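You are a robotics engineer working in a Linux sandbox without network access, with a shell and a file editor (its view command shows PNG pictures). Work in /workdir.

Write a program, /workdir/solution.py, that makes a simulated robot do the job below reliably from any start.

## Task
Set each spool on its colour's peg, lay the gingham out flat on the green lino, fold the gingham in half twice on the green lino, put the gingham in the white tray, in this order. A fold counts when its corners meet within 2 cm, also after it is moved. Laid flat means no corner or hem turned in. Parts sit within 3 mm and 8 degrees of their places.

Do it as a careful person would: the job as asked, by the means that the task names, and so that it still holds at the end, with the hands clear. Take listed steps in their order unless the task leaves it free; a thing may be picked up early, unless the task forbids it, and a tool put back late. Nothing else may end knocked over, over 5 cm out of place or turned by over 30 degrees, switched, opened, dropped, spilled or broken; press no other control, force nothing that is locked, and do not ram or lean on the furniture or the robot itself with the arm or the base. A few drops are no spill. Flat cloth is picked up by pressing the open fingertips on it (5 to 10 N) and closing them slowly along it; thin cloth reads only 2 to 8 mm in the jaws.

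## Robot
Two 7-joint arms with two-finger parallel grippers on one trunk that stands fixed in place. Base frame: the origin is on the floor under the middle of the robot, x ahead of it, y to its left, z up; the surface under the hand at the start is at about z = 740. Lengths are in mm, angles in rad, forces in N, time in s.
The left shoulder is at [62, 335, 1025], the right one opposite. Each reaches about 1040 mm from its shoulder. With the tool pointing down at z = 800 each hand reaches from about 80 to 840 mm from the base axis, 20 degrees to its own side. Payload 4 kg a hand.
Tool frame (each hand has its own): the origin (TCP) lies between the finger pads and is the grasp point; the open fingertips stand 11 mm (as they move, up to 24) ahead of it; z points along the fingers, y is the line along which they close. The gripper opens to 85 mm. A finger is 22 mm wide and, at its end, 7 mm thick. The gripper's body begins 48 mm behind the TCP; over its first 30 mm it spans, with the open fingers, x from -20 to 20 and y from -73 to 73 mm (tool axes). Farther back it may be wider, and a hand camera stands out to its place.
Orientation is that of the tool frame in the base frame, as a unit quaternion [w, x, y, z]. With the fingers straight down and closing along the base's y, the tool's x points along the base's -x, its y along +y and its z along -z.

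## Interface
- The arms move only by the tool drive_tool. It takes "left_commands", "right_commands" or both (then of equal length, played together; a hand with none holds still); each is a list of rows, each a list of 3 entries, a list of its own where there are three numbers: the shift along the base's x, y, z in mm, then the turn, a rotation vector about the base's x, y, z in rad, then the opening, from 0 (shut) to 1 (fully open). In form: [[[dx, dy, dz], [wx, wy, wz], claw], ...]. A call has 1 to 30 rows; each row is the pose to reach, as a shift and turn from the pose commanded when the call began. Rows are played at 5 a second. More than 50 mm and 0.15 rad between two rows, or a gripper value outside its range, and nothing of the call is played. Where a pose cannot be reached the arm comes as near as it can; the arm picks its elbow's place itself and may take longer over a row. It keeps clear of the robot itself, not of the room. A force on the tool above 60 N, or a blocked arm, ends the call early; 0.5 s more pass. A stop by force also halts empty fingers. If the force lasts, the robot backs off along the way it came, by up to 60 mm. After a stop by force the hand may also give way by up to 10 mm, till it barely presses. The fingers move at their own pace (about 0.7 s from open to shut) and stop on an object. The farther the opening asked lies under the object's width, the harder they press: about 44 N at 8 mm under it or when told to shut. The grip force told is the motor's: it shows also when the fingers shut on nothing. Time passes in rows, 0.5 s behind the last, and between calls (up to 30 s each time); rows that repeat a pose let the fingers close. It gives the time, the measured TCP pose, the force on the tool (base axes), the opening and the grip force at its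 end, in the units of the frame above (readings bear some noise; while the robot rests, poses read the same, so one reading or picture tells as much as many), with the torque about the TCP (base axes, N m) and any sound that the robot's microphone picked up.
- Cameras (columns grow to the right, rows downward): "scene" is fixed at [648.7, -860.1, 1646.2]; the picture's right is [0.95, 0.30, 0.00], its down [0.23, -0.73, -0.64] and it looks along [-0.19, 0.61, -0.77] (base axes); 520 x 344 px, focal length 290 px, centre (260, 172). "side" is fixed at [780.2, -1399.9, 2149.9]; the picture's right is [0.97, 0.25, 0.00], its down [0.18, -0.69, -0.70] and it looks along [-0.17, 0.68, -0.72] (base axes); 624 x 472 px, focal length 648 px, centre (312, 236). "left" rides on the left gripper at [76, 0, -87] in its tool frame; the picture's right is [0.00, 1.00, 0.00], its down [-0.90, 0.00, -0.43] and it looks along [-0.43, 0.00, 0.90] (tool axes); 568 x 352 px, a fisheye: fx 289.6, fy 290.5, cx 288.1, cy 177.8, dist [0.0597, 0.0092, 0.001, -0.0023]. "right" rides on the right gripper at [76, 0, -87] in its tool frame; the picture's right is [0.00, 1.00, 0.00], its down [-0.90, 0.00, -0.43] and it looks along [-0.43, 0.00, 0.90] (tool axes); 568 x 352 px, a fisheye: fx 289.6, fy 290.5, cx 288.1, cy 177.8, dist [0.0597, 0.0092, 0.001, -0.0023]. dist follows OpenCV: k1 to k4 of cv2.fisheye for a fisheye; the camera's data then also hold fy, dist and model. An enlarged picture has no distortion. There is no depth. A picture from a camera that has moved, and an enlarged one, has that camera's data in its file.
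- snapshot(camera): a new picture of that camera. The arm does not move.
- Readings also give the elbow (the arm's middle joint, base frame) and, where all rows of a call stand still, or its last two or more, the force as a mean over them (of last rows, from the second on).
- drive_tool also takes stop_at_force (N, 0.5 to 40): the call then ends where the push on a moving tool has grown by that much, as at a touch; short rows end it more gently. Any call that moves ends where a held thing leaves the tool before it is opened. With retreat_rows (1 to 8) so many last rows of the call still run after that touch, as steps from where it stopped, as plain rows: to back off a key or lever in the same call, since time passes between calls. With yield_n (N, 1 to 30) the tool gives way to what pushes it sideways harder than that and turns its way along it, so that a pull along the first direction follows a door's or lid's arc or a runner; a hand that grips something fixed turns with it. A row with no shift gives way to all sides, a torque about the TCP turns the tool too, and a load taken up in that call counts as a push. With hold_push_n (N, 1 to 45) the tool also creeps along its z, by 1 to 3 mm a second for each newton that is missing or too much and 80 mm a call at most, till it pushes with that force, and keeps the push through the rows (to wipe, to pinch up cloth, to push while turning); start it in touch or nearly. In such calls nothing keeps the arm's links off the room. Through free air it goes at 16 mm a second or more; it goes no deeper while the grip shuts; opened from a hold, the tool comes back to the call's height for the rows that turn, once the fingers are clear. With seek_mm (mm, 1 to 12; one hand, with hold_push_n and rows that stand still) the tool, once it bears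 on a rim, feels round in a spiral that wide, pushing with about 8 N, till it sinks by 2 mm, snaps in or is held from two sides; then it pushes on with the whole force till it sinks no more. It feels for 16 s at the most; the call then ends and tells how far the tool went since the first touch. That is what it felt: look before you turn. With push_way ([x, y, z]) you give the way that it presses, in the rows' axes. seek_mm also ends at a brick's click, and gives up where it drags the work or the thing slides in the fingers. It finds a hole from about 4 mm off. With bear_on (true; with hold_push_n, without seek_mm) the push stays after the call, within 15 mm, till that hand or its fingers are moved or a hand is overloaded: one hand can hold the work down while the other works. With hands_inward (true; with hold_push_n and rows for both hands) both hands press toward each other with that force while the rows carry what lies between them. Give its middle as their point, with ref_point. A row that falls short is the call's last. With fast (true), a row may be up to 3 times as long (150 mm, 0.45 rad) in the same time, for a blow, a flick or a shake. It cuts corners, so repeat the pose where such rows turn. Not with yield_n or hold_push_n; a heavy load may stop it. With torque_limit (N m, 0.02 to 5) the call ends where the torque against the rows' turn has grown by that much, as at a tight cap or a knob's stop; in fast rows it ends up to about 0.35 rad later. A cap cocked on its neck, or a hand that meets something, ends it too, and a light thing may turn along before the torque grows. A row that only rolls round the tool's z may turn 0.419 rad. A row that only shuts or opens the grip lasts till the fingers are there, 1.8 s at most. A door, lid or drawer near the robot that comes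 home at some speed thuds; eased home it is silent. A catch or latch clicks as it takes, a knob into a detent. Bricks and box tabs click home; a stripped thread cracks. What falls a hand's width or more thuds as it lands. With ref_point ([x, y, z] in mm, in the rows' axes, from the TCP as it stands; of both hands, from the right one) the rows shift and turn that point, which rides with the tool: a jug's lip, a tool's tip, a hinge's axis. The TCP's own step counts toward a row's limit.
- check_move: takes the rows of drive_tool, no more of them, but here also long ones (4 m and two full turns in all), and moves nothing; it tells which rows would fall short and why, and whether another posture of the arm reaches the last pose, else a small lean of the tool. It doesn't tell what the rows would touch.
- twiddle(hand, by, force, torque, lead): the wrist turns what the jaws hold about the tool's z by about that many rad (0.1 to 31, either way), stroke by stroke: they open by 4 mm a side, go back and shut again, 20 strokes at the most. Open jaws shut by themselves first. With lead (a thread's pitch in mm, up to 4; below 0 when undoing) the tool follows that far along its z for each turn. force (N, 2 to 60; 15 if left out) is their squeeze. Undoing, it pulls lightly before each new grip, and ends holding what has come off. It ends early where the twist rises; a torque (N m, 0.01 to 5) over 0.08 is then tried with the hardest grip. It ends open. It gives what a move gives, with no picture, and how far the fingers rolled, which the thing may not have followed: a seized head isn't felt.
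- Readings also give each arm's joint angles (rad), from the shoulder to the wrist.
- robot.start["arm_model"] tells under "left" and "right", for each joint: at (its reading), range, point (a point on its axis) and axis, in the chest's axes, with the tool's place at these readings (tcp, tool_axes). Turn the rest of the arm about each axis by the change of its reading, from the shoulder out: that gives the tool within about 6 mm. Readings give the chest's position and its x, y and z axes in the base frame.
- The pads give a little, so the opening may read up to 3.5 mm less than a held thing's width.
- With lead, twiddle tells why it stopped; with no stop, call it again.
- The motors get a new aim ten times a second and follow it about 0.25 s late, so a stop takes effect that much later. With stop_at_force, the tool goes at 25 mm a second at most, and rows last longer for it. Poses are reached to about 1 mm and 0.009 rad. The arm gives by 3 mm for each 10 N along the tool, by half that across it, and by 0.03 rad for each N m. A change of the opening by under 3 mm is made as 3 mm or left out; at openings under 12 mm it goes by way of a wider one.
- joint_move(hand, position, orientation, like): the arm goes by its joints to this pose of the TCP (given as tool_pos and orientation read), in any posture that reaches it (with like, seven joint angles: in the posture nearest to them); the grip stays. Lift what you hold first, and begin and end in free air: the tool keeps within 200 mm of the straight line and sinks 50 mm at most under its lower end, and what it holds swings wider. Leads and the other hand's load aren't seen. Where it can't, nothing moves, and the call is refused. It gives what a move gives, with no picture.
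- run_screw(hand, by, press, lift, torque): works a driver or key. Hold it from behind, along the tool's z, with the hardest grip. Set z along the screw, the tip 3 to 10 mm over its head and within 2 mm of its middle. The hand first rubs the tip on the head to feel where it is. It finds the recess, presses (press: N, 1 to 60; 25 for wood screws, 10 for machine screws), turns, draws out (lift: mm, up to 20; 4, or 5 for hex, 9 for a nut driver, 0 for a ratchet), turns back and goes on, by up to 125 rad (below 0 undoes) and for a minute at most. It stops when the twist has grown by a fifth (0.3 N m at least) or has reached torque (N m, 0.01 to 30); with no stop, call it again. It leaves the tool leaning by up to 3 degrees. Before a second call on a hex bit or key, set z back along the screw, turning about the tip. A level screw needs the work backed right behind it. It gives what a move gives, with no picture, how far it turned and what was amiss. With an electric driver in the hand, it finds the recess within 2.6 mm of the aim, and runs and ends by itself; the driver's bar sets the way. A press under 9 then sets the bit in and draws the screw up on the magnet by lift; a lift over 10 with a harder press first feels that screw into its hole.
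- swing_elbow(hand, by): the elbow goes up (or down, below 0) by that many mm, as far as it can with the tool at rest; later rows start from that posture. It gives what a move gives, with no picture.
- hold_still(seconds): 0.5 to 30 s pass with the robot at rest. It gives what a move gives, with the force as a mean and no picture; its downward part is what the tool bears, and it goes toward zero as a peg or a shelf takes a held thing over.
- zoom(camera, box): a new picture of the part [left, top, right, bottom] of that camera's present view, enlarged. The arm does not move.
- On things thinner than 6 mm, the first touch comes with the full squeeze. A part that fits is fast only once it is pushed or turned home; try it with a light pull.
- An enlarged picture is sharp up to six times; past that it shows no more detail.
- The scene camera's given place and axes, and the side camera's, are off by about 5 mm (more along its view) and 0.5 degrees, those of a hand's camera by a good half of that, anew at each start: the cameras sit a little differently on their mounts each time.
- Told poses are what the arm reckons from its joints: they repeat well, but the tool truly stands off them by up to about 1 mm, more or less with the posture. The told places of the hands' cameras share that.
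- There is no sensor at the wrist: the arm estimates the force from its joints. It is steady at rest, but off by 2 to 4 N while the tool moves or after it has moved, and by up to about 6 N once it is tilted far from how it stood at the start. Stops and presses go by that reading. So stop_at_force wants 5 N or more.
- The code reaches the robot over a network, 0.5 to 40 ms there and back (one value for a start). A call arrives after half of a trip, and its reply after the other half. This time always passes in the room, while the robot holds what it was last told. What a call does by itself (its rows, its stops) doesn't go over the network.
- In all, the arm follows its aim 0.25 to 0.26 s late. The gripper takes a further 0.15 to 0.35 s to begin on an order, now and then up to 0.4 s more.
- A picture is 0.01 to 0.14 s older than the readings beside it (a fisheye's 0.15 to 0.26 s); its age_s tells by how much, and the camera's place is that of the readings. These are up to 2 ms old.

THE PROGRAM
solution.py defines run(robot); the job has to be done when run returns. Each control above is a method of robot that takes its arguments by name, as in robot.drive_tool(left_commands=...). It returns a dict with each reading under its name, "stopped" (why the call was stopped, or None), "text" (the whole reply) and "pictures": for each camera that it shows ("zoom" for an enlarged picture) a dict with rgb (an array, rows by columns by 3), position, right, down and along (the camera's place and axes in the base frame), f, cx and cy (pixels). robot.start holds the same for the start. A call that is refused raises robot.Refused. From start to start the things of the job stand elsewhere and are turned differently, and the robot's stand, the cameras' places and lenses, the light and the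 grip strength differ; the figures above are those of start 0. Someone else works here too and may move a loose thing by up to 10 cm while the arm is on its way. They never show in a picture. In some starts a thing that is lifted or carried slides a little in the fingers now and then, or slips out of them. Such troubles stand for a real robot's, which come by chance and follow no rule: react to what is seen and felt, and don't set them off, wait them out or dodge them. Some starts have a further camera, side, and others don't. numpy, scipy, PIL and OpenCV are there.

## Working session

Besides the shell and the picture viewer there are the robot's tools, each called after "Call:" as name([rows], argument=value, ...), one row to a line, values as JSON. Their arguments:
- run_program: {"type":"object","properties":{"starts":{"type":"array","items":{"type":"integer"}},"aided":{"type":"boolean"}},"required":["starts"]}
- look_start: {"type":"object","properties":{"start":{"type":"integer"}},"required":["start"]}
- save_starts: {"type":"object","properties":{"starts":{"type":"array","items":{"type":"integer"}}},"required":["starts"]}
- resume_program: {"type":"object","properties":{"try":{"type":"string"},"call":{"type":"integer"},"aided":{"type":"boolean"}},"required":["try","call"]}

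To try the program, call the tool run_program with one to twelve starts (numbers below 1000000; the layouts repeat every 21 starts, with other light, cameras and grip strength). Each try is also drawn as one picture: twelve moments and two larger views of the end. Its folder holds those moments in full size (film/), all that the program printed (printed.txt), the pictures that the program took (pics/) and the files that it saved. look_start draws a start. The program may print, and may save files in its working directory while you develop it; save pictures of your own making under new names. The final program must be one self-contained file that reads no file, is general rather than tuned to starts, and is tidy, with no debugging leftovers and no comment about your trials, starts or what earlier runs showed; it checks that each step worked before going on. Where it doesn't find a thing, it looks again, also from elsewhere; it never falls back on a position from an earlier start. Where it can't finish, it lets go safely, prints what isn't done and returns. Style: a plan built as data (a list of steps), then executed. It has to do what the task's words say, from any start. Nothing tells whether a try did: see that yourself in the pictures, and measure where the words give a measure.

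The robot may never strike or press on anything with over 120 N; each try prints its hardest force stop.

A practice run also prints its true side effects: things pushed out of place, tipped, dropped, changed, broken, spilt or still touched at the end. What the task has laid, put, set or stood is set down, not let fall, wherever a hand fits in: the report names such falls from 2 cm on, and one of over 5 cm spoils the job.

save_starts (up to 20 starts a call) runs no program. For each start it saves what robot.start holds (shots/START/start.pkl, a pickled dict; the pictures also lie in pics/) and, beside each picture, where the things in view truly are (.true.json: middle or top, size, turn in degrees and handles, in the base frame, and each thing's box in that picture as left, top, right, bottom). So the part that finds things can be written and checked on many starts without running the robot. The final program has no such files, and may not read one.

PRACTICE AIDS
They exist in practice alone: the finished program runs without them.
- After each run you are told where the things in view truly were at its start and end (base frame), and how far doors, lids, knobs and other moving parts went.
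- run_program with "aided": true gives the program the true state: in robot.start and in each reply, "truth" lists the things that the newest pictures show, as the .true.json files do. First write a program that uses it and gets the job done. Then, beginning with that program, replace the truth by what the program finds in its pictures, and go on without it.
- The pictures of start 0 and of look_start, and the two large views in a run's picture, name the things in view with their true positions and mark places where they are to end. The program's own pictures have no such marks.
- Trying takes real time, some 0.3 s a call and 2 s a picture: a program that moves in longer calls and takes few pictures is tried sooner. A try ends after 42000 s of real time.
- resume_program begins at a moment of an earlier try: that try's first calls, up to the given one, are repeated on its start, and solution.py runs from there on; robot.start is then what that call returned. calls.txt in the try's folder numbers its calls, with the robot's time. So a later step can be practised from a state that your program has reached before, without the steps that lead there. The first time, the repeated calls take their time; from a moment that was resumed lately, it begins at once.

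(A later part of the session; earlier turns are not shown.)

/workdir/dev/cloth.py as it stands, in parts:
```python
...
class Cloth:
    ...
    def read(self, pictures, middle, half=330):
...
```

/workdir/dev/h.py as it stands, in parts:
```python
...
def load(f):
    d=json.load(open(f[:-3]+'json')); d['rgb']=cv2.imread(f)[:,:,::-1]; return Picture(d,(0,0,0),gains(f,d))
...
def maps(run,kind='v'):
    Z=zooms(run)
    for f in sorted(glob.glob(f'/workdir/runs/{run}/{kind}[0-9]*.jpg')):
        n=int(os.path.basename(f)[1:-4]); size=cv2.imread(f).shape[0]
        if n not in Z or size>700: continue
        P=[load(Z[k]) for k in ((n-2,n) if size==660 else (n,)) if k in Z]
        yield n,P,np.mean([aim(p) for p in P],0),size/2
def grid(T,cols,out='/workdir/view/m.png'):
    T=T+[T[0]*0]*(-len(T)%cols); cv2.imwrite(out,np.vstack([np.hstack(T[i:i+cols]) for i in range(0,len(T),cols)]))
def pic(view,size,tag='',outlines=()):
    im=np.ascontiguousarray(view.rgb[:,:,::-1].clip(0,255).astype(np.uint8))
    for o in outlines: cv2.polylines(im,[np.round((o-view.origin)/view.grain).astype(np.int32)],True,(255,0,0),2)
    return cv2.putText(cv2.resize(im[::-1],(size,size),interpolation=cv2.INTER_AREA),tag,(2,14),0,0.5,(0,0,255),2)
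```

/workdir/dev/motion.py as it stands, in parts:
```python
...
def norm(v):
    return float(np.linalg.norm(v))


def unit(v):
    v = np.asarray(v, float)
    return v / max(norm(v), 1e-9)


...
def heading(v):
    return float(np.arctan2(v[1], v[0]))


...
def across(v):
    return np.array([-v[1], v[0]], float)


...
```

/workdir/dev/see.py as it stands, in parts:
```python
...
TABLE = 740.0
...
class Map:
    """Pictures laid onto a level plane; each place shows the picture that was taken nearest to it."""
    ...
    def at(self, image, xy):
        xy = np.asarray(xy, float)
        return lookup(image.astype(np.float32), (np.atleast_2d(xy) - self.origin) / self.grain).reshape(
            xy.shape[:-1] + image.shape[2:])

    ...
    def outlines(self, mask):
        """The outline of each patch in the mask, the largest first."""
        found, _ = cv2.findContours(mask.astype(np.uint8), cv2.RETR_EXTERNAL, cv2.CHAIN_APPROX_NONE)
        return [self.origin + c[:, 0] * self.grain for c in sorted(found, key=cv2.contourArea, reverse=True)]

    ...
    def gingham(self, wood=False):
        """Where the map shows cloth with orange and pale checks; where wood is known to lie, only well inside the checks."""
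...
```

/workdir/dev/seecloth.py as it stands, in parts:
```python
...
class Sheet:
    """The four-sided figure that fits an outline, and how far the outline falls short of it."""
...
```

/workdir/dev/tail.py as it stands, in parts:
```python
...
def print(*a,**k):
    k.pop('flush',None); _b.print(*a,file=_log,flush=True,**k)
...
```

```bash
cd /workdir && cat dev/see.py | sed -n 1,200p; cat dev/h.py dev/e41.py dev/ed.py
```

```text
# ---------------------------------------------------------------- pictures

TABLE = 740.0
LINO = np.array([121.0, 145.0, 120.0])
CAMERA_AXES = np.array([[0, 1, 0], [-0.9025, 0, -0.4306], [-0.4306, 0, 0.9025]])
ABOVE_FINGERS, WIDE, FINGERTIPS = (168, 0, 408, 240), (112, 0, 464, 352), (144, 64, 432, 352)


def lookup(image, pixels):
    """The image's values at these (column, row) places."""
    pixels = np.asarray(pixels, np.float32)
    grid = pixels.reshape(-1, pixels.shape[-2], 2)
    values = cv2.remap(image, grid, None, cv2.INTER_LINEAR, borderMode=cv2.BORDER_REPLICATE)
    return values.reshape(pixels.shape[:-1] + image.shape[2:])


def blur(image, sigma):
    return cv2.GaussianBlur(image.astype(np.float32), (0, 0), sigma)


def circle(count):
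    angles = np.arange(count) * 2 * np.pi / count
    return np.stack([np.cos(angles), np.sin(angles)], -1)


def lattice(*ranges):
    return np.stack(np.meshgrid(*ranges, indexing="ij"), -1).reshape(-1, len(ranges))


class Picture:
    """An enlarged picture of a hand's camera, which truly sits off its told place by offset."""

    def __init__(self, shot, offset, gains):
        self.rgb = np.minimum(shot["rgb"] * gains, 255).astype(np.float32)
        self.axes = np.array([shot["right"], shot["down"], shot["along"]])
        self.eye = np.array(shot["position"]) + np.array(offset) @ self.axes
        self.f, self.centre = shot["f"], np.array([shot["cx"], shot["cy"]])

    def sample(self, points):
        """The colours at these points, and whether each shows in the picture clear of the fingers."""
        seen_from = (points - self.eye) @ self.axes.T
        slopes = seen_from[..., :2] / np.maximum(seen_from[..., 2:], 1)
        pixels = slopes * self.f + self.centre
        inside = np.all((pixels > 1) & (pixels < len(self.rgb) - 2), -1)
        clear = (slopes[..., 1] < 0.11) | ((abs(slopes[..., 0]) < 0.27) & (slopes[..., 1] < 0.55))
        return lookup(self.rgb, pixels), inside & clear

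    def onto(self, point, z):
        """Where the line of sight through this point crosses the height z."""
        ray = point - self.eye
        return (self.eye + ray * (z - self.eye[2]) / ray[2])[:2]


def camera_offset(picture):
    """How far a hand's camera sits off its told place (its own axes), from the outline of the open pads."""
    half, tip, face = 11.3, 9.7, 42.6
    edge = [((x, face, tip), (0, 0, 1)) for x in np.linspace(-7, 7, 8)]
    edge += [((-half, face, z), (-1, 0, 0)) for z in np.linspace(tip - 24, tip - 4, 8)]
    edge += [((half, face + y, tip), (0.3, 0, 0.3)) for y in np.linspace(0.5, 2.5, 6)]
    points, outward = np.concatenate([edge, np.array(edge) * [1, -1, 1]]).transpose(1, 0, 2)
    light = np.log(blur(picture.rgb[..., 1], 1.5) + 10)

    def light_at(places, offsets):
        seen = ((places - CAMERA_AT) @ CAMERA_AXES.T)[None] - offsets[:, None]
        return lookup(light, seen[..., :2] / seen[..., 2:] * picture.f + picture.centre)

    best = np.zeros(3)
    for span, count, step in ((9, 29, 2.5), (1.5, 13, 1.2), (0.5, 11, 1.0)):
        offsets = best + lattice(*[np.linspace(-span, span, count)] * 3)
        contrast = light_at(points + step * outward, offsets) - light_at(points - step * outward, offsets)
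        best = offsets[np.clip(contrast, -0.2, 0.6).mean(1).argmax()]
    return best


def lino_colour(*samples):
    """The lino's colour in the first of these sets of colours that shows enough of it."""
    for rgb in samples:
        red, green, blue = rgb.T
        greenish = (green > 0.54 * (red + blue)) & (abs(red / (green + 1) - 0.85) < 0.23) & (abs(blue / (green + 1) - 0.8) < 0.17)
        if (greenish & (green > 40)).sum() > 0.03 * len(rgb):
            return np.median(rgb[greenish & (green > 40)], 0)
    return LINO


def white_balance(rgb):
    """The gains that take the colour cast out of a camera, from a picture that shows the lino."""
    gains = LINO / lino_colour(np.asarray(rgb, np.float32)[::3, ::3].reshape(-1, 3))
    return gains / gains.min()


class Map:
    """Pictures laid onto a level plane; each place shows the picture that was taken nearest to it."""

    def __init__(self, pictures, z, middle, half, grain=1.0):
        self.z, self.grain, self.origin = z, grain, np.array(middle[:2], float) - half
        xs, ys = (self.origin[i] + np.arange(0, 2 * np.broadcast_to(half, 2)[i], grain) for i in (0, 1))
        self.xy = np.stack(np.meshgrid(xs, ys), -1)
        points = np.dstack([self.xy, np.full(self.xy.shape[:2], z)])
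        self.rgb, best = np.zeros(points.shape, np.float32), np.full(points.shape[:2], np.inf)
        ground = np.ones_like(self.rgb)
        for picture in pictures:
            rgb, seen = picture.sample(points)
            far = np.linalg.norm(points - picture.eye, axis=-1)
            better = seen & (far < best)
            self.rgb[better], best[better] = rgb[better], far[better]
            ground[better] = lino_colour(rgb[seen][::7], picture.rgb[::5, ::5].reshape(-1, 3))
        self.seen = np.isfinite(best)
        self.rgb = blur(self.rgb, 0.7) + 1
        self.hue, self.saturation, self.light = cv2.split(cv2.cvtColor(self.rgb, cv2.COLOR_RGB2HSV))
        self.ground = blur(ground, 0.7) + 1
        tint = np.log(self.rgb / self.ground)
        self.shade = np.exp(tint[..., 1])
        glare = (self.rgb[..., 0] > 248) | ((self.rgb[..., 0] > 215) & (self.shade > 1.26))
        self.warmth = np.maximum(tint[..., 0] - tint[..., 1], np.where(glare, 0.2, -np.inf)).astype(np.float32)
        self.lino = self.seen & self.hued(65, 195, 0.05) & (self.warmth < 0.11) & (self.shade > 0.3)

    def hued(self, low, high, saturation):
        return ((self.hue - low) % 360 < (high - low) % 360) & (self.saturation > saturation)

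    def colour(self, name):
        """Where the map shows this colour of thread or disc."""
        return self.seen & {
            "red": self.hued(335, 14, 0.35),
            "green": self.hued(95, 165, 0.3) & (self.warmth < -0.17),
            "blue": self.hued(200, 250, 0.35),
            "yellow": self.hued(39, 72, 0.4),
            "black": (self.saturation < 0.25) & (self.shade < 0.72) & (self.warmth > 0.08),
        }[name]

    def at(self, image, xy):
        xy = np.asarray(xy, float)
        return lookup(image.astype(np.float32), (np.atleast_2d(xy) - self.origin) / self.grain).reshape(
            xy.shape[:-1] + image.shape[2:])

    def distance(self, mask):
        """How far each place is from the mask."""
        return np.minimum(cv2.distanceTransform((~mask).astype(np.uint8), cv2.DIST_L2, 5), 1e4) * self.grain

    def grown(self, mask, by):
        return self.distance(mask) <= by if by > 0 else self.distance(~mask) > -by

    def box(self, middle, way, half_length, half_width):
        offset = self.xy - middle
        return (abs(offset @ way) <= half_length) & (abs(offset @ across(way)) <= half_width)

    def spot(self, middle, radius):
        return np.linalg.norm(self.xy - middle, axis=-1) <= radius

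    def outlines(self, mask):
        """The outline of each patch in the mask, the largest first."""
        found, _ = cv2.findContours(mask.astype(np.uint8), cv2.RETR_EXTERNAL, cv2.CHAIN_APPROX_NONE)
        return [self.origin + c[:, 0] * self.grain for c in sorted(found, key=cv2.contourArea, reverse=True)]

    def filled(self, outline):
        mask = np.zeros(self.seen.shape, np.uint8)
        cv2.fillPoly(mask, [np.round((outline - self.origin) / self.grain).astype(np.int32)], 1)
        return mask > 0

    def gingham(self, wood=False):
        """Where the map shows cloth with orange and pale checks; where wood is known to lie, only well inside the checks."""
        warm = self.seen & (self.warmth > 0.11) & (self.shade > 0.35)
        orange = warm & self.hued(8, 36, 0.2) & (self.saturation > blur(self.saturation, 9 / self.grain) + 0.12)
        pale = warm & (self.shade > 0.9) & (self.saturation < blur(self.saturation, 9 / self.grain) - 0.08)
        checked = np.minimum(blur(orange, 12 / self.grain), blur(pale, 12 / self.grain)) > 0.07
        core = self.grown(self.grown(checked & warm, -14), 14)
        cloth = warm & self.grown(core, 14) & (self.grown(core, -10) | np.logical_not(wood))
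        return np.any([self.filled(outline) for outline in self.outlines(cloth)] + [np.zeros_like(cloth)], 0)


def area(outline):
    return cv2.contourArea(outline.astype(np.float32))


def hull(outline):
    return cv2.convexHull(outline.astype(np.float32))[:, 0].astype(float)


def centroid(outline):
    moments = cv2.moments(outline.astype(np.float32))
    return np.array([moments["m10"], moments["m01"]]) / max(moments["m00"], 1e-6)


# ---------------------------------------------------------------- finding pegs and spools

COLOURS = ("red", "green", "blue", "yellow", "black")
THREAD_TINTS = {"red": (0.85, -0.2), "green": (-0.42, -0.5), "blue": (-0.28, 0.42), "yellow": (0.27, -0.95),
                "black": (0.03, -0.12)}
SPOOL_RADIUS, SPOOL_LENGTH, THREAD_RADIUS, THREAD_LENGTH = 15.0, 42.0, 13.0, 35.0
BOARD_TOP, STAND_TOP, PEG_TOP, PEG_PITCH, DISC_RADIUS = TABLE + 8, TABLE + 26, TABLE + 56, 60.0, 21.3


def find_disc(picture, near):
    """The middle of the disc that lies about there, whatever its colour; None if there is none."""
    view = Map([picture], STAND_TOP, near, 50, 0.5)
    lab = cv2.cvtColor(view.rgb / 256, cv2.COLOR_RGB2Lab) * np.float32([0.4, 1, 1])
    best = np.array(near, float)
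    for span, step, gap in ((20, 1.0, 1.8), (1.2, 0.2, 0.8)):
        middles = best + lattice(*[np.arange(-span, span + 0.1, step)] * 2)
import sys,json,glob,cv2,os,re,numpy as np
src=''.join(open(f'/workdir/dev/{n}.py').read() for n in 'motion see seecloth bench spools tray cloth fold'.split()); exec(src)
np.set_printoptions(precision=2,suppress=True,linewidth=170)
def load(f):
    d=json.load(open(f[:-3]+'json')); d['rgb']=cv2.imread(f)[:,:,::-1]; return Picture(d,(0,0,0),gains(f,d))
def gains(f,d): return white_balance(d['rgb'])
def zooms(run):
    C=[int(l.split()[0]) for l in open(f'/workdir/runs/{run}/calls.txt') if l.rstrip().endswith('zoom')]
    F=sorted(glob.glob(f'/workdir/runs/{run}/pics/*zoom.png'),key=lambda f:int(os.path.basename(f)[:-9]))
    return dict(zip(C[-len(F):],F))
def aim(p): return p.onto(p.eye+100*(p.axes[2]+p.axes[1]*(284-p.centre[1])/p.f),TABLE)
def maps(run,kind='v'):
    Z=zooms(run)
    for f in sorted(glob.glob(f'/workdir/runs/{run}/{kind}[0-9]*.jpg')):
        n=int(os.path.basename(f)[1:-4]); size=cv2.imread(f).shape[0]
        if n not in Z or size>700: continue
        P=[load(Z[k]) for k in ((n-2,n) if size==660 else (n,)) if k in Z]
        yield n,P,np.mean([aim(p) for p in P],0),size/2
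def grid(T,cols,out='/workdir/view/m.png'):
    T=T+[T[0]*0]*(-len(T)%cols); cv2.imwrite(out,np.vstack([np.hstack(T[i:i+cols]) for i in range(0,len(T),cols)]))
def pic(view,size,tag='',outlines=()):
    im=np.ascontiguousarray(view.rgb[:,:,::-1].clip(0,255).astype(np.uint8))
    for o in outlines: cv2.polylines(im,[np.round((o-view.origin)/view.grain).astype(np.int32)],True,(255,0,0),2)
    return cv2.putText(cv2.resize(im[::-1],(size,size),interpolation=cv2.INTER_AREA),tag,(2,14),0,0.5,(0,0,255),2)
SKIP=(); LIM=1300
def P0(t): return [(0,44,t),(0,33,t),(0,24,t),(0,14,.6*t),(0,5,0)]
def P1(t): return [(35,44,t),(25,28,t),(22,16,t),(15,10,.5*t),(0,6,0)]
VARS=[dict(w=31,s=30.5,path=P1(.3)),dict(w=38,s=30.5,path=P1(.3)),dict(w=35,s=30.5,path=P0(.4))]
V={}; VN=[int(os.getcwd().split('start')[-1])]
def vary():
    VN[0]+=1; V.update(VARS[VN[0]%len(VARS)]); print('  var',VN[0]%len(VARS))
SKIP=(1,7); LIM=560; FINE[0]=-1; VN[0]=0
def ENOUGH(): return TRUTH.get("clock",0)>350
def sub(f,a,b):
    f='/workdir/dev/'+f+'.py'; s=open(f).read(); assert s.count(a)==1,(f,s.count(a),a); open(f,'w').write(s.replace(a,b))
def between(f,a,b,new):
    f='/workdir/dev/'+f+'.py'; s=open(f).read(); i=s.index(a); j=s.index(b,i) if b else len(s); open(f,'w').write(s[:i]+new+s[j:])
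```

```bash
cd /workdir && for d in runs/105_start*; do echo $d; grep -B3 "== fold the ging" $d/log.txt | grep -E "see|sheet" | cut -c1-170 | head -4; done; du -sh runs; df -h /workdir | tail -1
```

```text
runs/105_start136
[326 t622] see [([340, 209], 0.83, 2), ([341, -167], 0.81, 2), ([698, -160], 0.8, 1), ([696, 210], 0.7, 4)] 1.0
  sheet [360.8 373.5 355.3 377.5] 5.8 1.036
[477 t908] see [([676, 206], 0.82, 1), ([318, -165], 0.79, 4), ([674, -168], 0.77, 2), ([321, 211], 0.75, 1)] 1.0
  sheet [360.9 374.5 357.  378.4] 4.0 1.042
runs/105_start137
[636 t1266] see [([694, 35], 0.81, 4), ([341, 39], 0.79, 1), ([340, -336], 0.75, 2), ([698, -335], 0.57, 10)] 0.97
  sheet [360.7 369.7 351.2 378.4] 5.6 1.026
runs/105_start138
runs/105_start139
[342 t620] see [([680, 84], 0.84, 2), ([682, -301], 0.82, 7), ([325, 78], 0.77, 2), ([324, -294], 0.71, 2)] 1.0
  sheet [360.2 385.3 355.6 373.8] 3.6 1.047
[542 t1018] see [([337, -296], 0.85, 3), ([342, 83], 0.8, 1), ([697, -298], 0.77, 7), ([697, 79], 0.71, 1)] 1.0
  sheet [357.4 381.2 356.3 377.4] 4.8 1.044
runs/105_start140
[327 t550] see [([718, 176], 0.84, 1), ([334, -174], 0.84, 5), ([711, -179], 0.82, 4), ([343, 183], 0.77, 3)] 1.0
  sheet [381.1 356.3 371.3 362.9] 5.0 1.042
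[449 t801] see [([717, -180], 0.83, 4), ([339, -177], 0.78, 6), ([345, 188], 0.76, 5), ([717, 171], 0.48, 6)] 0.99
  sheet [376.8 351.4 376.7 364.2] 5.8 1.039
runs/105_start141
[281 t484] see [([698, -247], 0.83, 3), ([695, 130], 0.81, 2), ([340, -244], 0.79, 4), ([335, 134], 0.78, 7)] 1.0
  sheet [356.7 376.4 356.  378.3] 3.2 1.038
runs/105_start142
[451 t802] see [([321, 197], 0.8, 7), ([297, -163], 0.77, 7), ([670, -189], 0.58, 5), ([689, 169], 0.43, 20)] 0.96
  sheet [363.2 362.5 362.1 360.3] 2.9 1.015
runs/105_start143
[505 t947] see [([683, -329], 0.82, 3), ([330, 46], 0.81, 4), ([326, -332], 0.78, 1), ([684, 36], 0.71, 5)] 0.98
  sheet [357.9 364.3 354.3 377.8] 3.1 1.02
runs/105_start144
[252 t430] see [([718, -273], 0.82, 2), ([342, 82], 0.76, 2), ([341, -273], 0.69, 3), ([715, 81], 0.67, 3)] 1.0
  sheet [374.8 354.4 375.7 354.1] 7.2 1.026
runs/105_start145
[259 t456] see [([680, 219], 0.81, 5), ([679, -159], 0.81, 4), ([324, -159], 0.78, 2), ([322, 221], 0.55, 5)] 1.0
  sheet [357.6 378.9 354.7 378. ] 3.4 1.04
runs/105_start146
[372 t659] see [([341, -228], 0.82, 3), ([676, 167], 0.81, 4), ([712, -187], 0.79, 4), ([328, 123], 0.07, 3)] 0.96
  sheet [376.5 358.3 355.3 362.1] 7.9 1.012
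[662 t1218] see [([680, 134], 0.81, 2), ([680, -228], 0.79, 5), ([306, 137], 0.71, 0), ([305, -224], 0.35, 14)] 1.0
  sheet [376.2 360.9 377.  359. ] 6.3 1.046
runs/105_start147
4.4G	runs
/dev/vda        252G  6.0G   76G   8% /
```

```bash
cd /workdir && cat > /tmp/ph.py <<'E'
exec(open('/workdir/dev/h.py').read())
L={'105_start136':(326,477),'105_start137':(636,),'105_start139':(342,542),'105_start140':(327,449),'105_start141':(281,),'105_start143':(505,),'105_start144':(252,),'105_start145':(259,),'105_start146':(662,)}
T=[]
for run,ns in L.items():
    for n,P,mid,half in maps(run):
        if n not in ns: continue
        v=Map(P,TABLE+2,mid,330); o=v.outlines(v.gingham())[0]; S=Sheet(o)
        c=S.corners; out=[]
        tint=np.log(v.rgb[...,0]/v.rgb[...,2])
        for i in range(4):
            a,b=c[i],c[(i+1)%4]; e=unit(b-a); Ln=norm(b-a); s=np.arange(-Ln/2+8,Ln/2-8)
            prof=np.mean([v.at(tint,(a+b)/2+s[:,None]*e+d*across(e)) for d in np.arange(8,49)],0); prof-=prof.mean()
            per=np.arange(18,23,.02); A=np.array([np.mean(prof*np.exp(-2j*np.pi*s/p)) for p in per]); k=abs(A).argmax()
            w=abs(s)<31; A0=np.mean(prof[w]*np.exp(-2j*np.pi*s[w]/per[k]))
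            out.append(f"{np.degrees(heading(e)):5.0f} L{Ln:.0f} per{per[k]:.2f} n{Ln/per[k]:.2f} pk{-np.angle(A0)/2/np.pi*per[k]:5.1f}")
        print(run,n,' | '.join(out))
        if len(T)<2: T.append(pic(Map(P,TABLE+2,S.middle,200,.5),800))
grid(T,2)
E
python3 /tmp/ph.py
```

```text
105_start136 326     1 L359 per21.78 n16.51 pk  5.3 |    90 L368 per21.06 n17.50 pk  5.1 |  -179 L352 per21.66 n16.25 pk -4.6 |   -91 L372 per21.22 n17.55 pk -5.6
105_start136 477    -0 L360 per21.76 n16.53 pk -3.4 |    90 L369 per21.16 n17.46 pk  5.3 |   179 L353 per21.66 n16.32 pk  5.1 |   -91 L373 per21.34 n17.49 pk -5.5
105_start137 636     1 L357 per21.50 n16.59 pk -6.3 |    92 L367 per21.40 n17.14 pk -3.2 |   179 L344 per21.40 n16.09 pk  3.0 |   -90 L375 per21.54 n17.41 pk  5.5
105_start139 342    -1 L359 per21.84 n16.46 pk -4.2 |    90 L385 per22.32 n17.27 pk  8.1 |  -179 L349 per21.44 n16.28 pk  7.6 |   -92 L374 per21.76 n17.20 pk -7.7
105_start139 542    -1 L357 per21.80 n16.37 pk  5.7 |    89 L382 per22.26 n17.15 pk  8.0 |   180 L350 per21.48 n16.28 pk -2.9 |   -92 L377 per21.84 n17.27 pk -7.3
105_start140 327     0 L376 per21.68 n17.32 pk  8.8 |    88 L355 per21.50 n16.52 pk  2.6 |   179 L374 per21.82 n17.14 pk -5.3 |   -92 L362 per21.84 n16.56 pk -5.1
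105_start140 449    -0 L371 per21.66 n17.15 pk -2.3 |    87 L350 per21.40 n16.37 pk  2.7 |   178 L379 per21.88 n17.33 pk  8.0 |   -91 L363 per22.04 n16.47 pk -5.1
105_start141 281    -0 L361 per22.04 n16.37 pk -8.5 |    92 L380 per21.86 n17.38 pk  8.6 |   180 L355 per21.84 n16.24 pk  1.6 |   -89 L381 per21.88 n17.41 pk -5.3
105_start143 505     0 L362 per22.02 n16.46 pk -4.2 |    91 L365 per21.10 n17.29 pk -0.7 |   178 L352 per21.70 n16.24 pk  0.7 |   -91 L379 per21.72 n17.43 pk  5.3
105_start144 252     0 L386 per22.34 n17.27 pk-10.2 |    93 L353 per21.24 n16.63 pk  7.7 |  -180 L371 per21.66 n17.12 pk  5.7 |   -90 L353 per21.20 n16.64 pk -5.2
105_start145 259     0 L354 per21.78 n16.24 pk -3.9 |    89 L384 per22.38 n17.16 pk  3.9 |  -180 L363 per22.22 n16.32 pk  6.1 |   -90 L383 per22.42 n17.10 pk -6.2
105_start146 662    -1 L377 per21.88 n17.23 pk  4.1 |    91 L359 per21.88 n16.43 pk -3.6 |   179 L377 per21.86 n17.27 pk -9.8 |   -89 L358 per21.74 n16.45 pk  5.7
```

View /workdir/view/m.png

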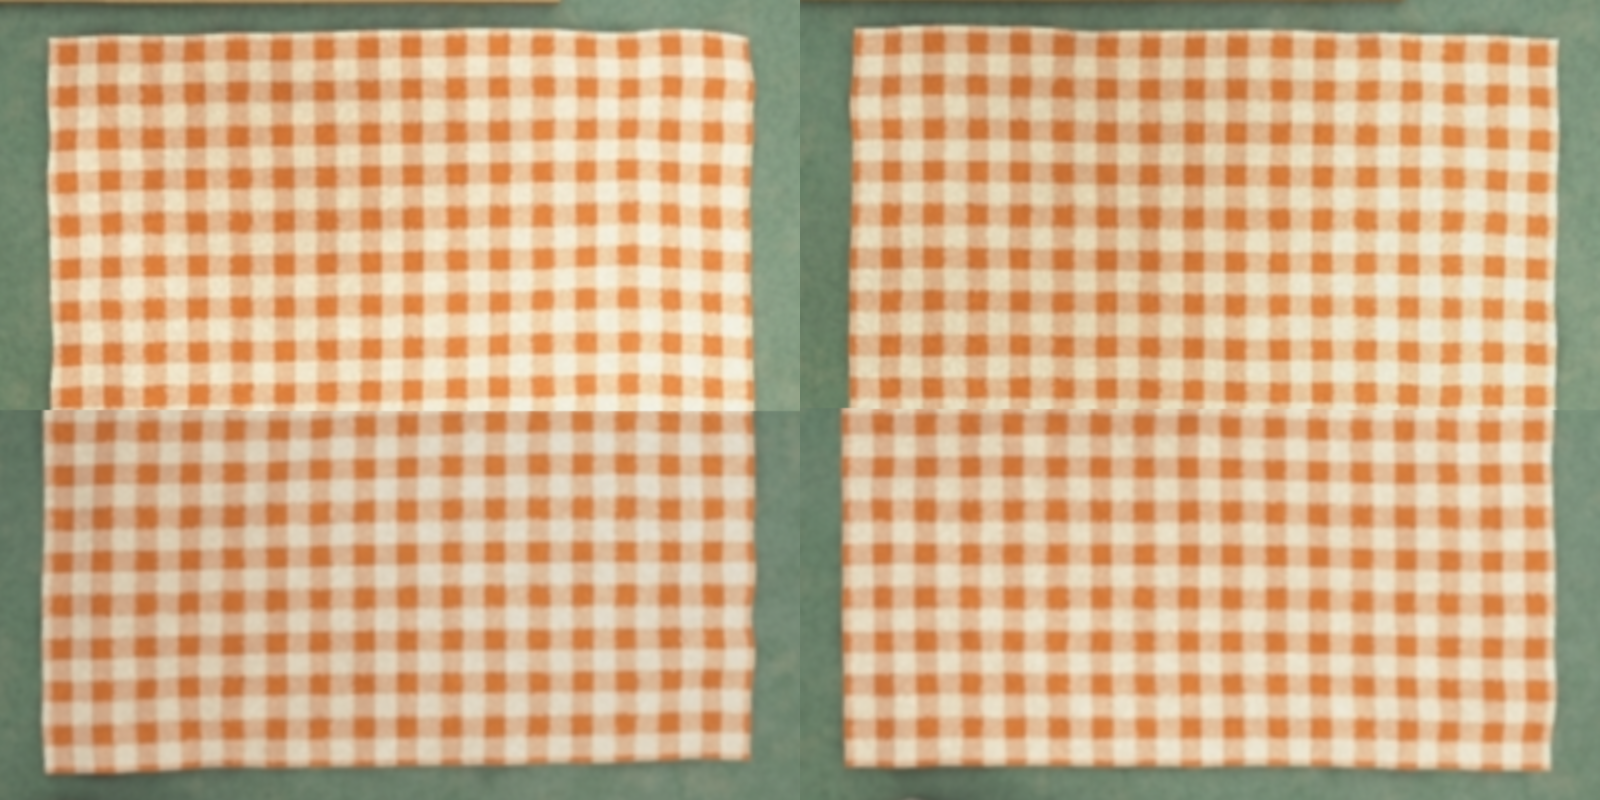

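```bash
cd /workdir && ls shots | tr '\n' ' '; python3 - <<'E'
import json,glob,numpy as np
for s in range(21):
    f=glob.glob(f'/workdir/shots/{s}/**/*scene.true.json',recursive=True)
    T=json.load(open(f[0])); T=T if isinstance(T,list) else T.get('things',T)
    d={t['name']:t for t in T}
    if s==0: print(list(d)); print(d['white tray'])
    tr=d['white tray']; L=[v for k,v in d.items() if 'lino' in k][0]['centre']
    a=np.radians((tr['turn_deg'] if 'turn_deg' in tr else tr.get('turn',tr.get('yaw')))); a=(a+np.pi/4)%(np.pi/2)-np.pi/4
    c=tr['centre']; edge=L[1]+260; top=c[1]+130*(abs(np.cos(a))+abs(np.sin(a)))
    py=np.clip(0,top+230,edge-230) if edge-top>460 else (edge+top)/2
    print(s,'L',L[:2],'tray',np.round(c[:2]),'yaw',round(np.degrees(a)),'gap',round(edge-top),'py',round(py),'axis x',round(c[0]-np.tan(a)*(py+90-c[1])))
E
```

```text
0 1 10 11 12 13 14 15 16 17 18 19 2 20 21 22 23 24 25 26 27 28 29 3 30 31 32 33 34 35 36 37 38 39 4 5 6 7 8 9 ['red linen spool', 'green linen spool', 'blue linen spool', 'yellow linen spool', 'black linen spool', 'gingham', 'green lino', 'fabric tray', 'thread stand', 'thread board']Traceback (most recent call last):
  File "<stdin>", line 6, in <module>
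KeyError: 'white tray'
```

```bash
cd /workdir && python3 - <<'E'
import json,glob,numpy as np
for s in range(21):
    d={}
    for f in glob.glob(f'/workdir/shots/{s}/**/*.true.json',recursive=True):
        T=json.load(open(f)); T=T if isinstance(T,list) else T.get('things',T)
        d.update({t['name']:t for t in T})
    tr=d['fabric tray']; L=d['green lino']['centre']
    if s==0: print(list(d),tr)
    k=[k for k in tr if 'turn' in k or 'yaw' in k][0]
    a=np.radians(tr[k]); a=(a+np.pi/4)%(np.pi/2)-np.pi/4
    c=tr['centre']; edge=L[1]+260; top=c[1]+130*(abs(np.cos(a))+abs(np.sin(a)))
    py=np.clip(0,top+230,edge-230) if edge-top>460 else (edge+top)/2
    print(s,'L',L[:2],'tray',np.round(c[:2]),'yaw',round(np.degrees(a)),'gap',round(edge-top),'py',round(py),'axis x',round(c[0]-np.tan(a)*(py+90-c[1])))
E
```

```text
Traceback (most recent call last):
  File "<stdin>", line 7, in <module>
KeyError: 'centre'
```

```bash
cd /workdir && python3 - <<'E'
import json,glob,numpy as np
d={}
for f in glob.glob(f'/workdir/shots/0/**/*.true.json',recursive=True):
    T=json.load(open(f)); T=T if isinstance(T,list) else T.get('things',T)
    d.update({t['name']:t for t in T})
print(list(d)); print(d['fabric tray']); print(d['green lino'])
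E
cat summ2.py dev/summ2.py 2>/dev/null | head -30
```

```text
['red linen spool', 'green linen spool', 'blue linen spool', 'yellow linen spool', 'black linen spool', 'gingham', 'green lino', 'fabric tray', 'thread stand', 'thread board']
{'name': 'fabric tray', 'top': [432.0, -390.0, 744.0], 'size': [252.0, 252.0], 'yaw': -80.0}
{'name': 'green lino', 'top': [540.0, -85.0, 740.0], 'size': [950.0, 580.0], 'yaw': -90.0}
import pickle, json, glob, numpy as np
for s in range(21):
    T={}
    for f in glob.glob(f'shots/{s}/pics/*.true.json'):
        for t in json.load(open(f))['things']: T[t['name']]=t
    L=np.array(T['green lino']['top'][:2])
    o=f"{s:2d} L{L.astype(int)} tray{(np.array(T['fabric tray']['top'][:2])-L).astype(int)}/{T['fabric tray']['yaw']+90:.0f} g{(np.array(T['gingham']['centre'][:2])-L).astype(int)} "
    B=np.array(T['thread board']['centre'][:2])
    for c in 'red green blue yellow black'.split():
        t=T.get(c+' linen spool')
        if t is None: o+=' ?';continue
        r=(np.array(t['centre'][:2])-B).astype(int)
        o+=f" {c[:3]}({r[0]},{r[1]},{t['centre'][2]:.0f}" + (f" T{t['tilt']}/{t['yaw']:.0f}" if t['tilt'] else '')+')'
    print(o)
print(set(t['name'] for s in range(40) for f in glob.glob(f'shots/{s}/pics/*.true.json') for t in json.load(open(f))['things']))
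print([ (s,list(pickle.load(open(f'shots/{s}/start.pkl','rb'))['pictures'])) for s in range(40) if len(pickle.load(open(f'shots/{s}/start.pkl','rb'))['pictures'])!=4])
for s in range(0,40,3):
    p=pickle.load(open(f'shots/{s}/start.pkl','rb'))['pictures']
    print(s,[(c,p[c]['rgb'].shape[:2],p[c]['f'],p[c].get('model')) for c in p])
```

```bash
cd /workdir && python3 - <<'E'
import json,glob,numpy as np
for s in range(21):
    d={}
    for f in glob.glob(f'/workdir/shots/{s}/pics/*.true.json'):
        d.update({t['name']:t for t in json.load(open(f))['things']})
    tr=d['fabric tray']; L=d['green lino']['top']
    a=np.radians(tr['yaw']+90)
    c=tr['top']; edge=L[1]+260; top=c[1]+130*(abs(np.cos(a))+abs(np.sin(a)))
    py=np.clip(0,top+230,edge-230) if edge-top>460 else (edge+top)/2
    print(s,'L',L[:2],'tray',np.round(c[:2]),'yaw',round(np.degrees(a)),'gap',round(edge-top),'py',round(py),'axis x',round(c[0]-np.tan(a)*(py+90-c[1])))
E
```

```text
0 L [540.0, -85.0] tray [ 432. -390.] yaw 10 gap 414 py -32 axis x 353
1 L [540.0, -35.0] tray [ 425. -282.] yaw -11 gap 355 py 48 axis x 507
2 L [590.0, -35.0] tray [ 474. -397.] yaw 7 gap 477 py -5 axis x 415
3 L [540.0, -135.0] tray [ 403. -512.] yaw -3 gap 500 py -105 axis x 429
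4 L [490.0, -85.0] tray [ 360. -432.] yaw -8 gap 460 py -55 axis x 426
5 L [490.0, -185.0] tray [ 417. -521.] yaw 2 gap 462 py -155 axis x 401
6 L [540.0, -85.0] tray [ 441. -406.] yaw 6 gap 438 py -44 axis x 393
7 L [540.0, -135.0] tray [ 437. -395.] yaw -3 gap 383 py -67 axis x 459
8 L [590.0, -85.0] tray [ 476. -430.] yaw 17 gap 443 py -46 axis x 331
9 L [540.0, -85.0] tray [ 415. -396.] yaw 9 gap 422 py -36 axis x 344
10 L [540.0, -35.0] tray [ 446. -301.] yaw -17 gap 364 py 43 axis x 579
11 L [590.0, -185.0] tray [ 445. -460.] yaw -2 gap 401 py -125 axis x 460
12 L [540.0, -35.0] tray [ 441. -362.] yaw 18 gap 423 py 13 axis x 290
13 L [490.0, -135.0] tray [ 412. -477.] yaw 5 gap 461 py -105 axis x 372
14 L [490.0, -35.0] tray [ 392. -366.] yaw 13 gap 435 py 7 axis x 285
15 L [540.0, -85.0] tray [ 429. -419.] yaw 0 gap 464 py -55 axis x 429
16 L [490.0, -35.0] tray [ 423. -409.] yaw -1 gap 502 py -5 axis x 432
17 L [590.0, -185.0] tray [ 503. -484.] yaw 1 gap 427 py -138 axis x 495
18 L [490.0, -135.0] tray [ 385. -453.] yaw -9 gap 429 py -90 axis x 457
19 L [490.0, 15.0] tray [ 369. -353.] yaw -4 gap 489 py 16 axis x 401
20 L [540.0, -85.0] tray [ 461. -389.] yaw -4 gap 425 py -38 axis x 492
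```

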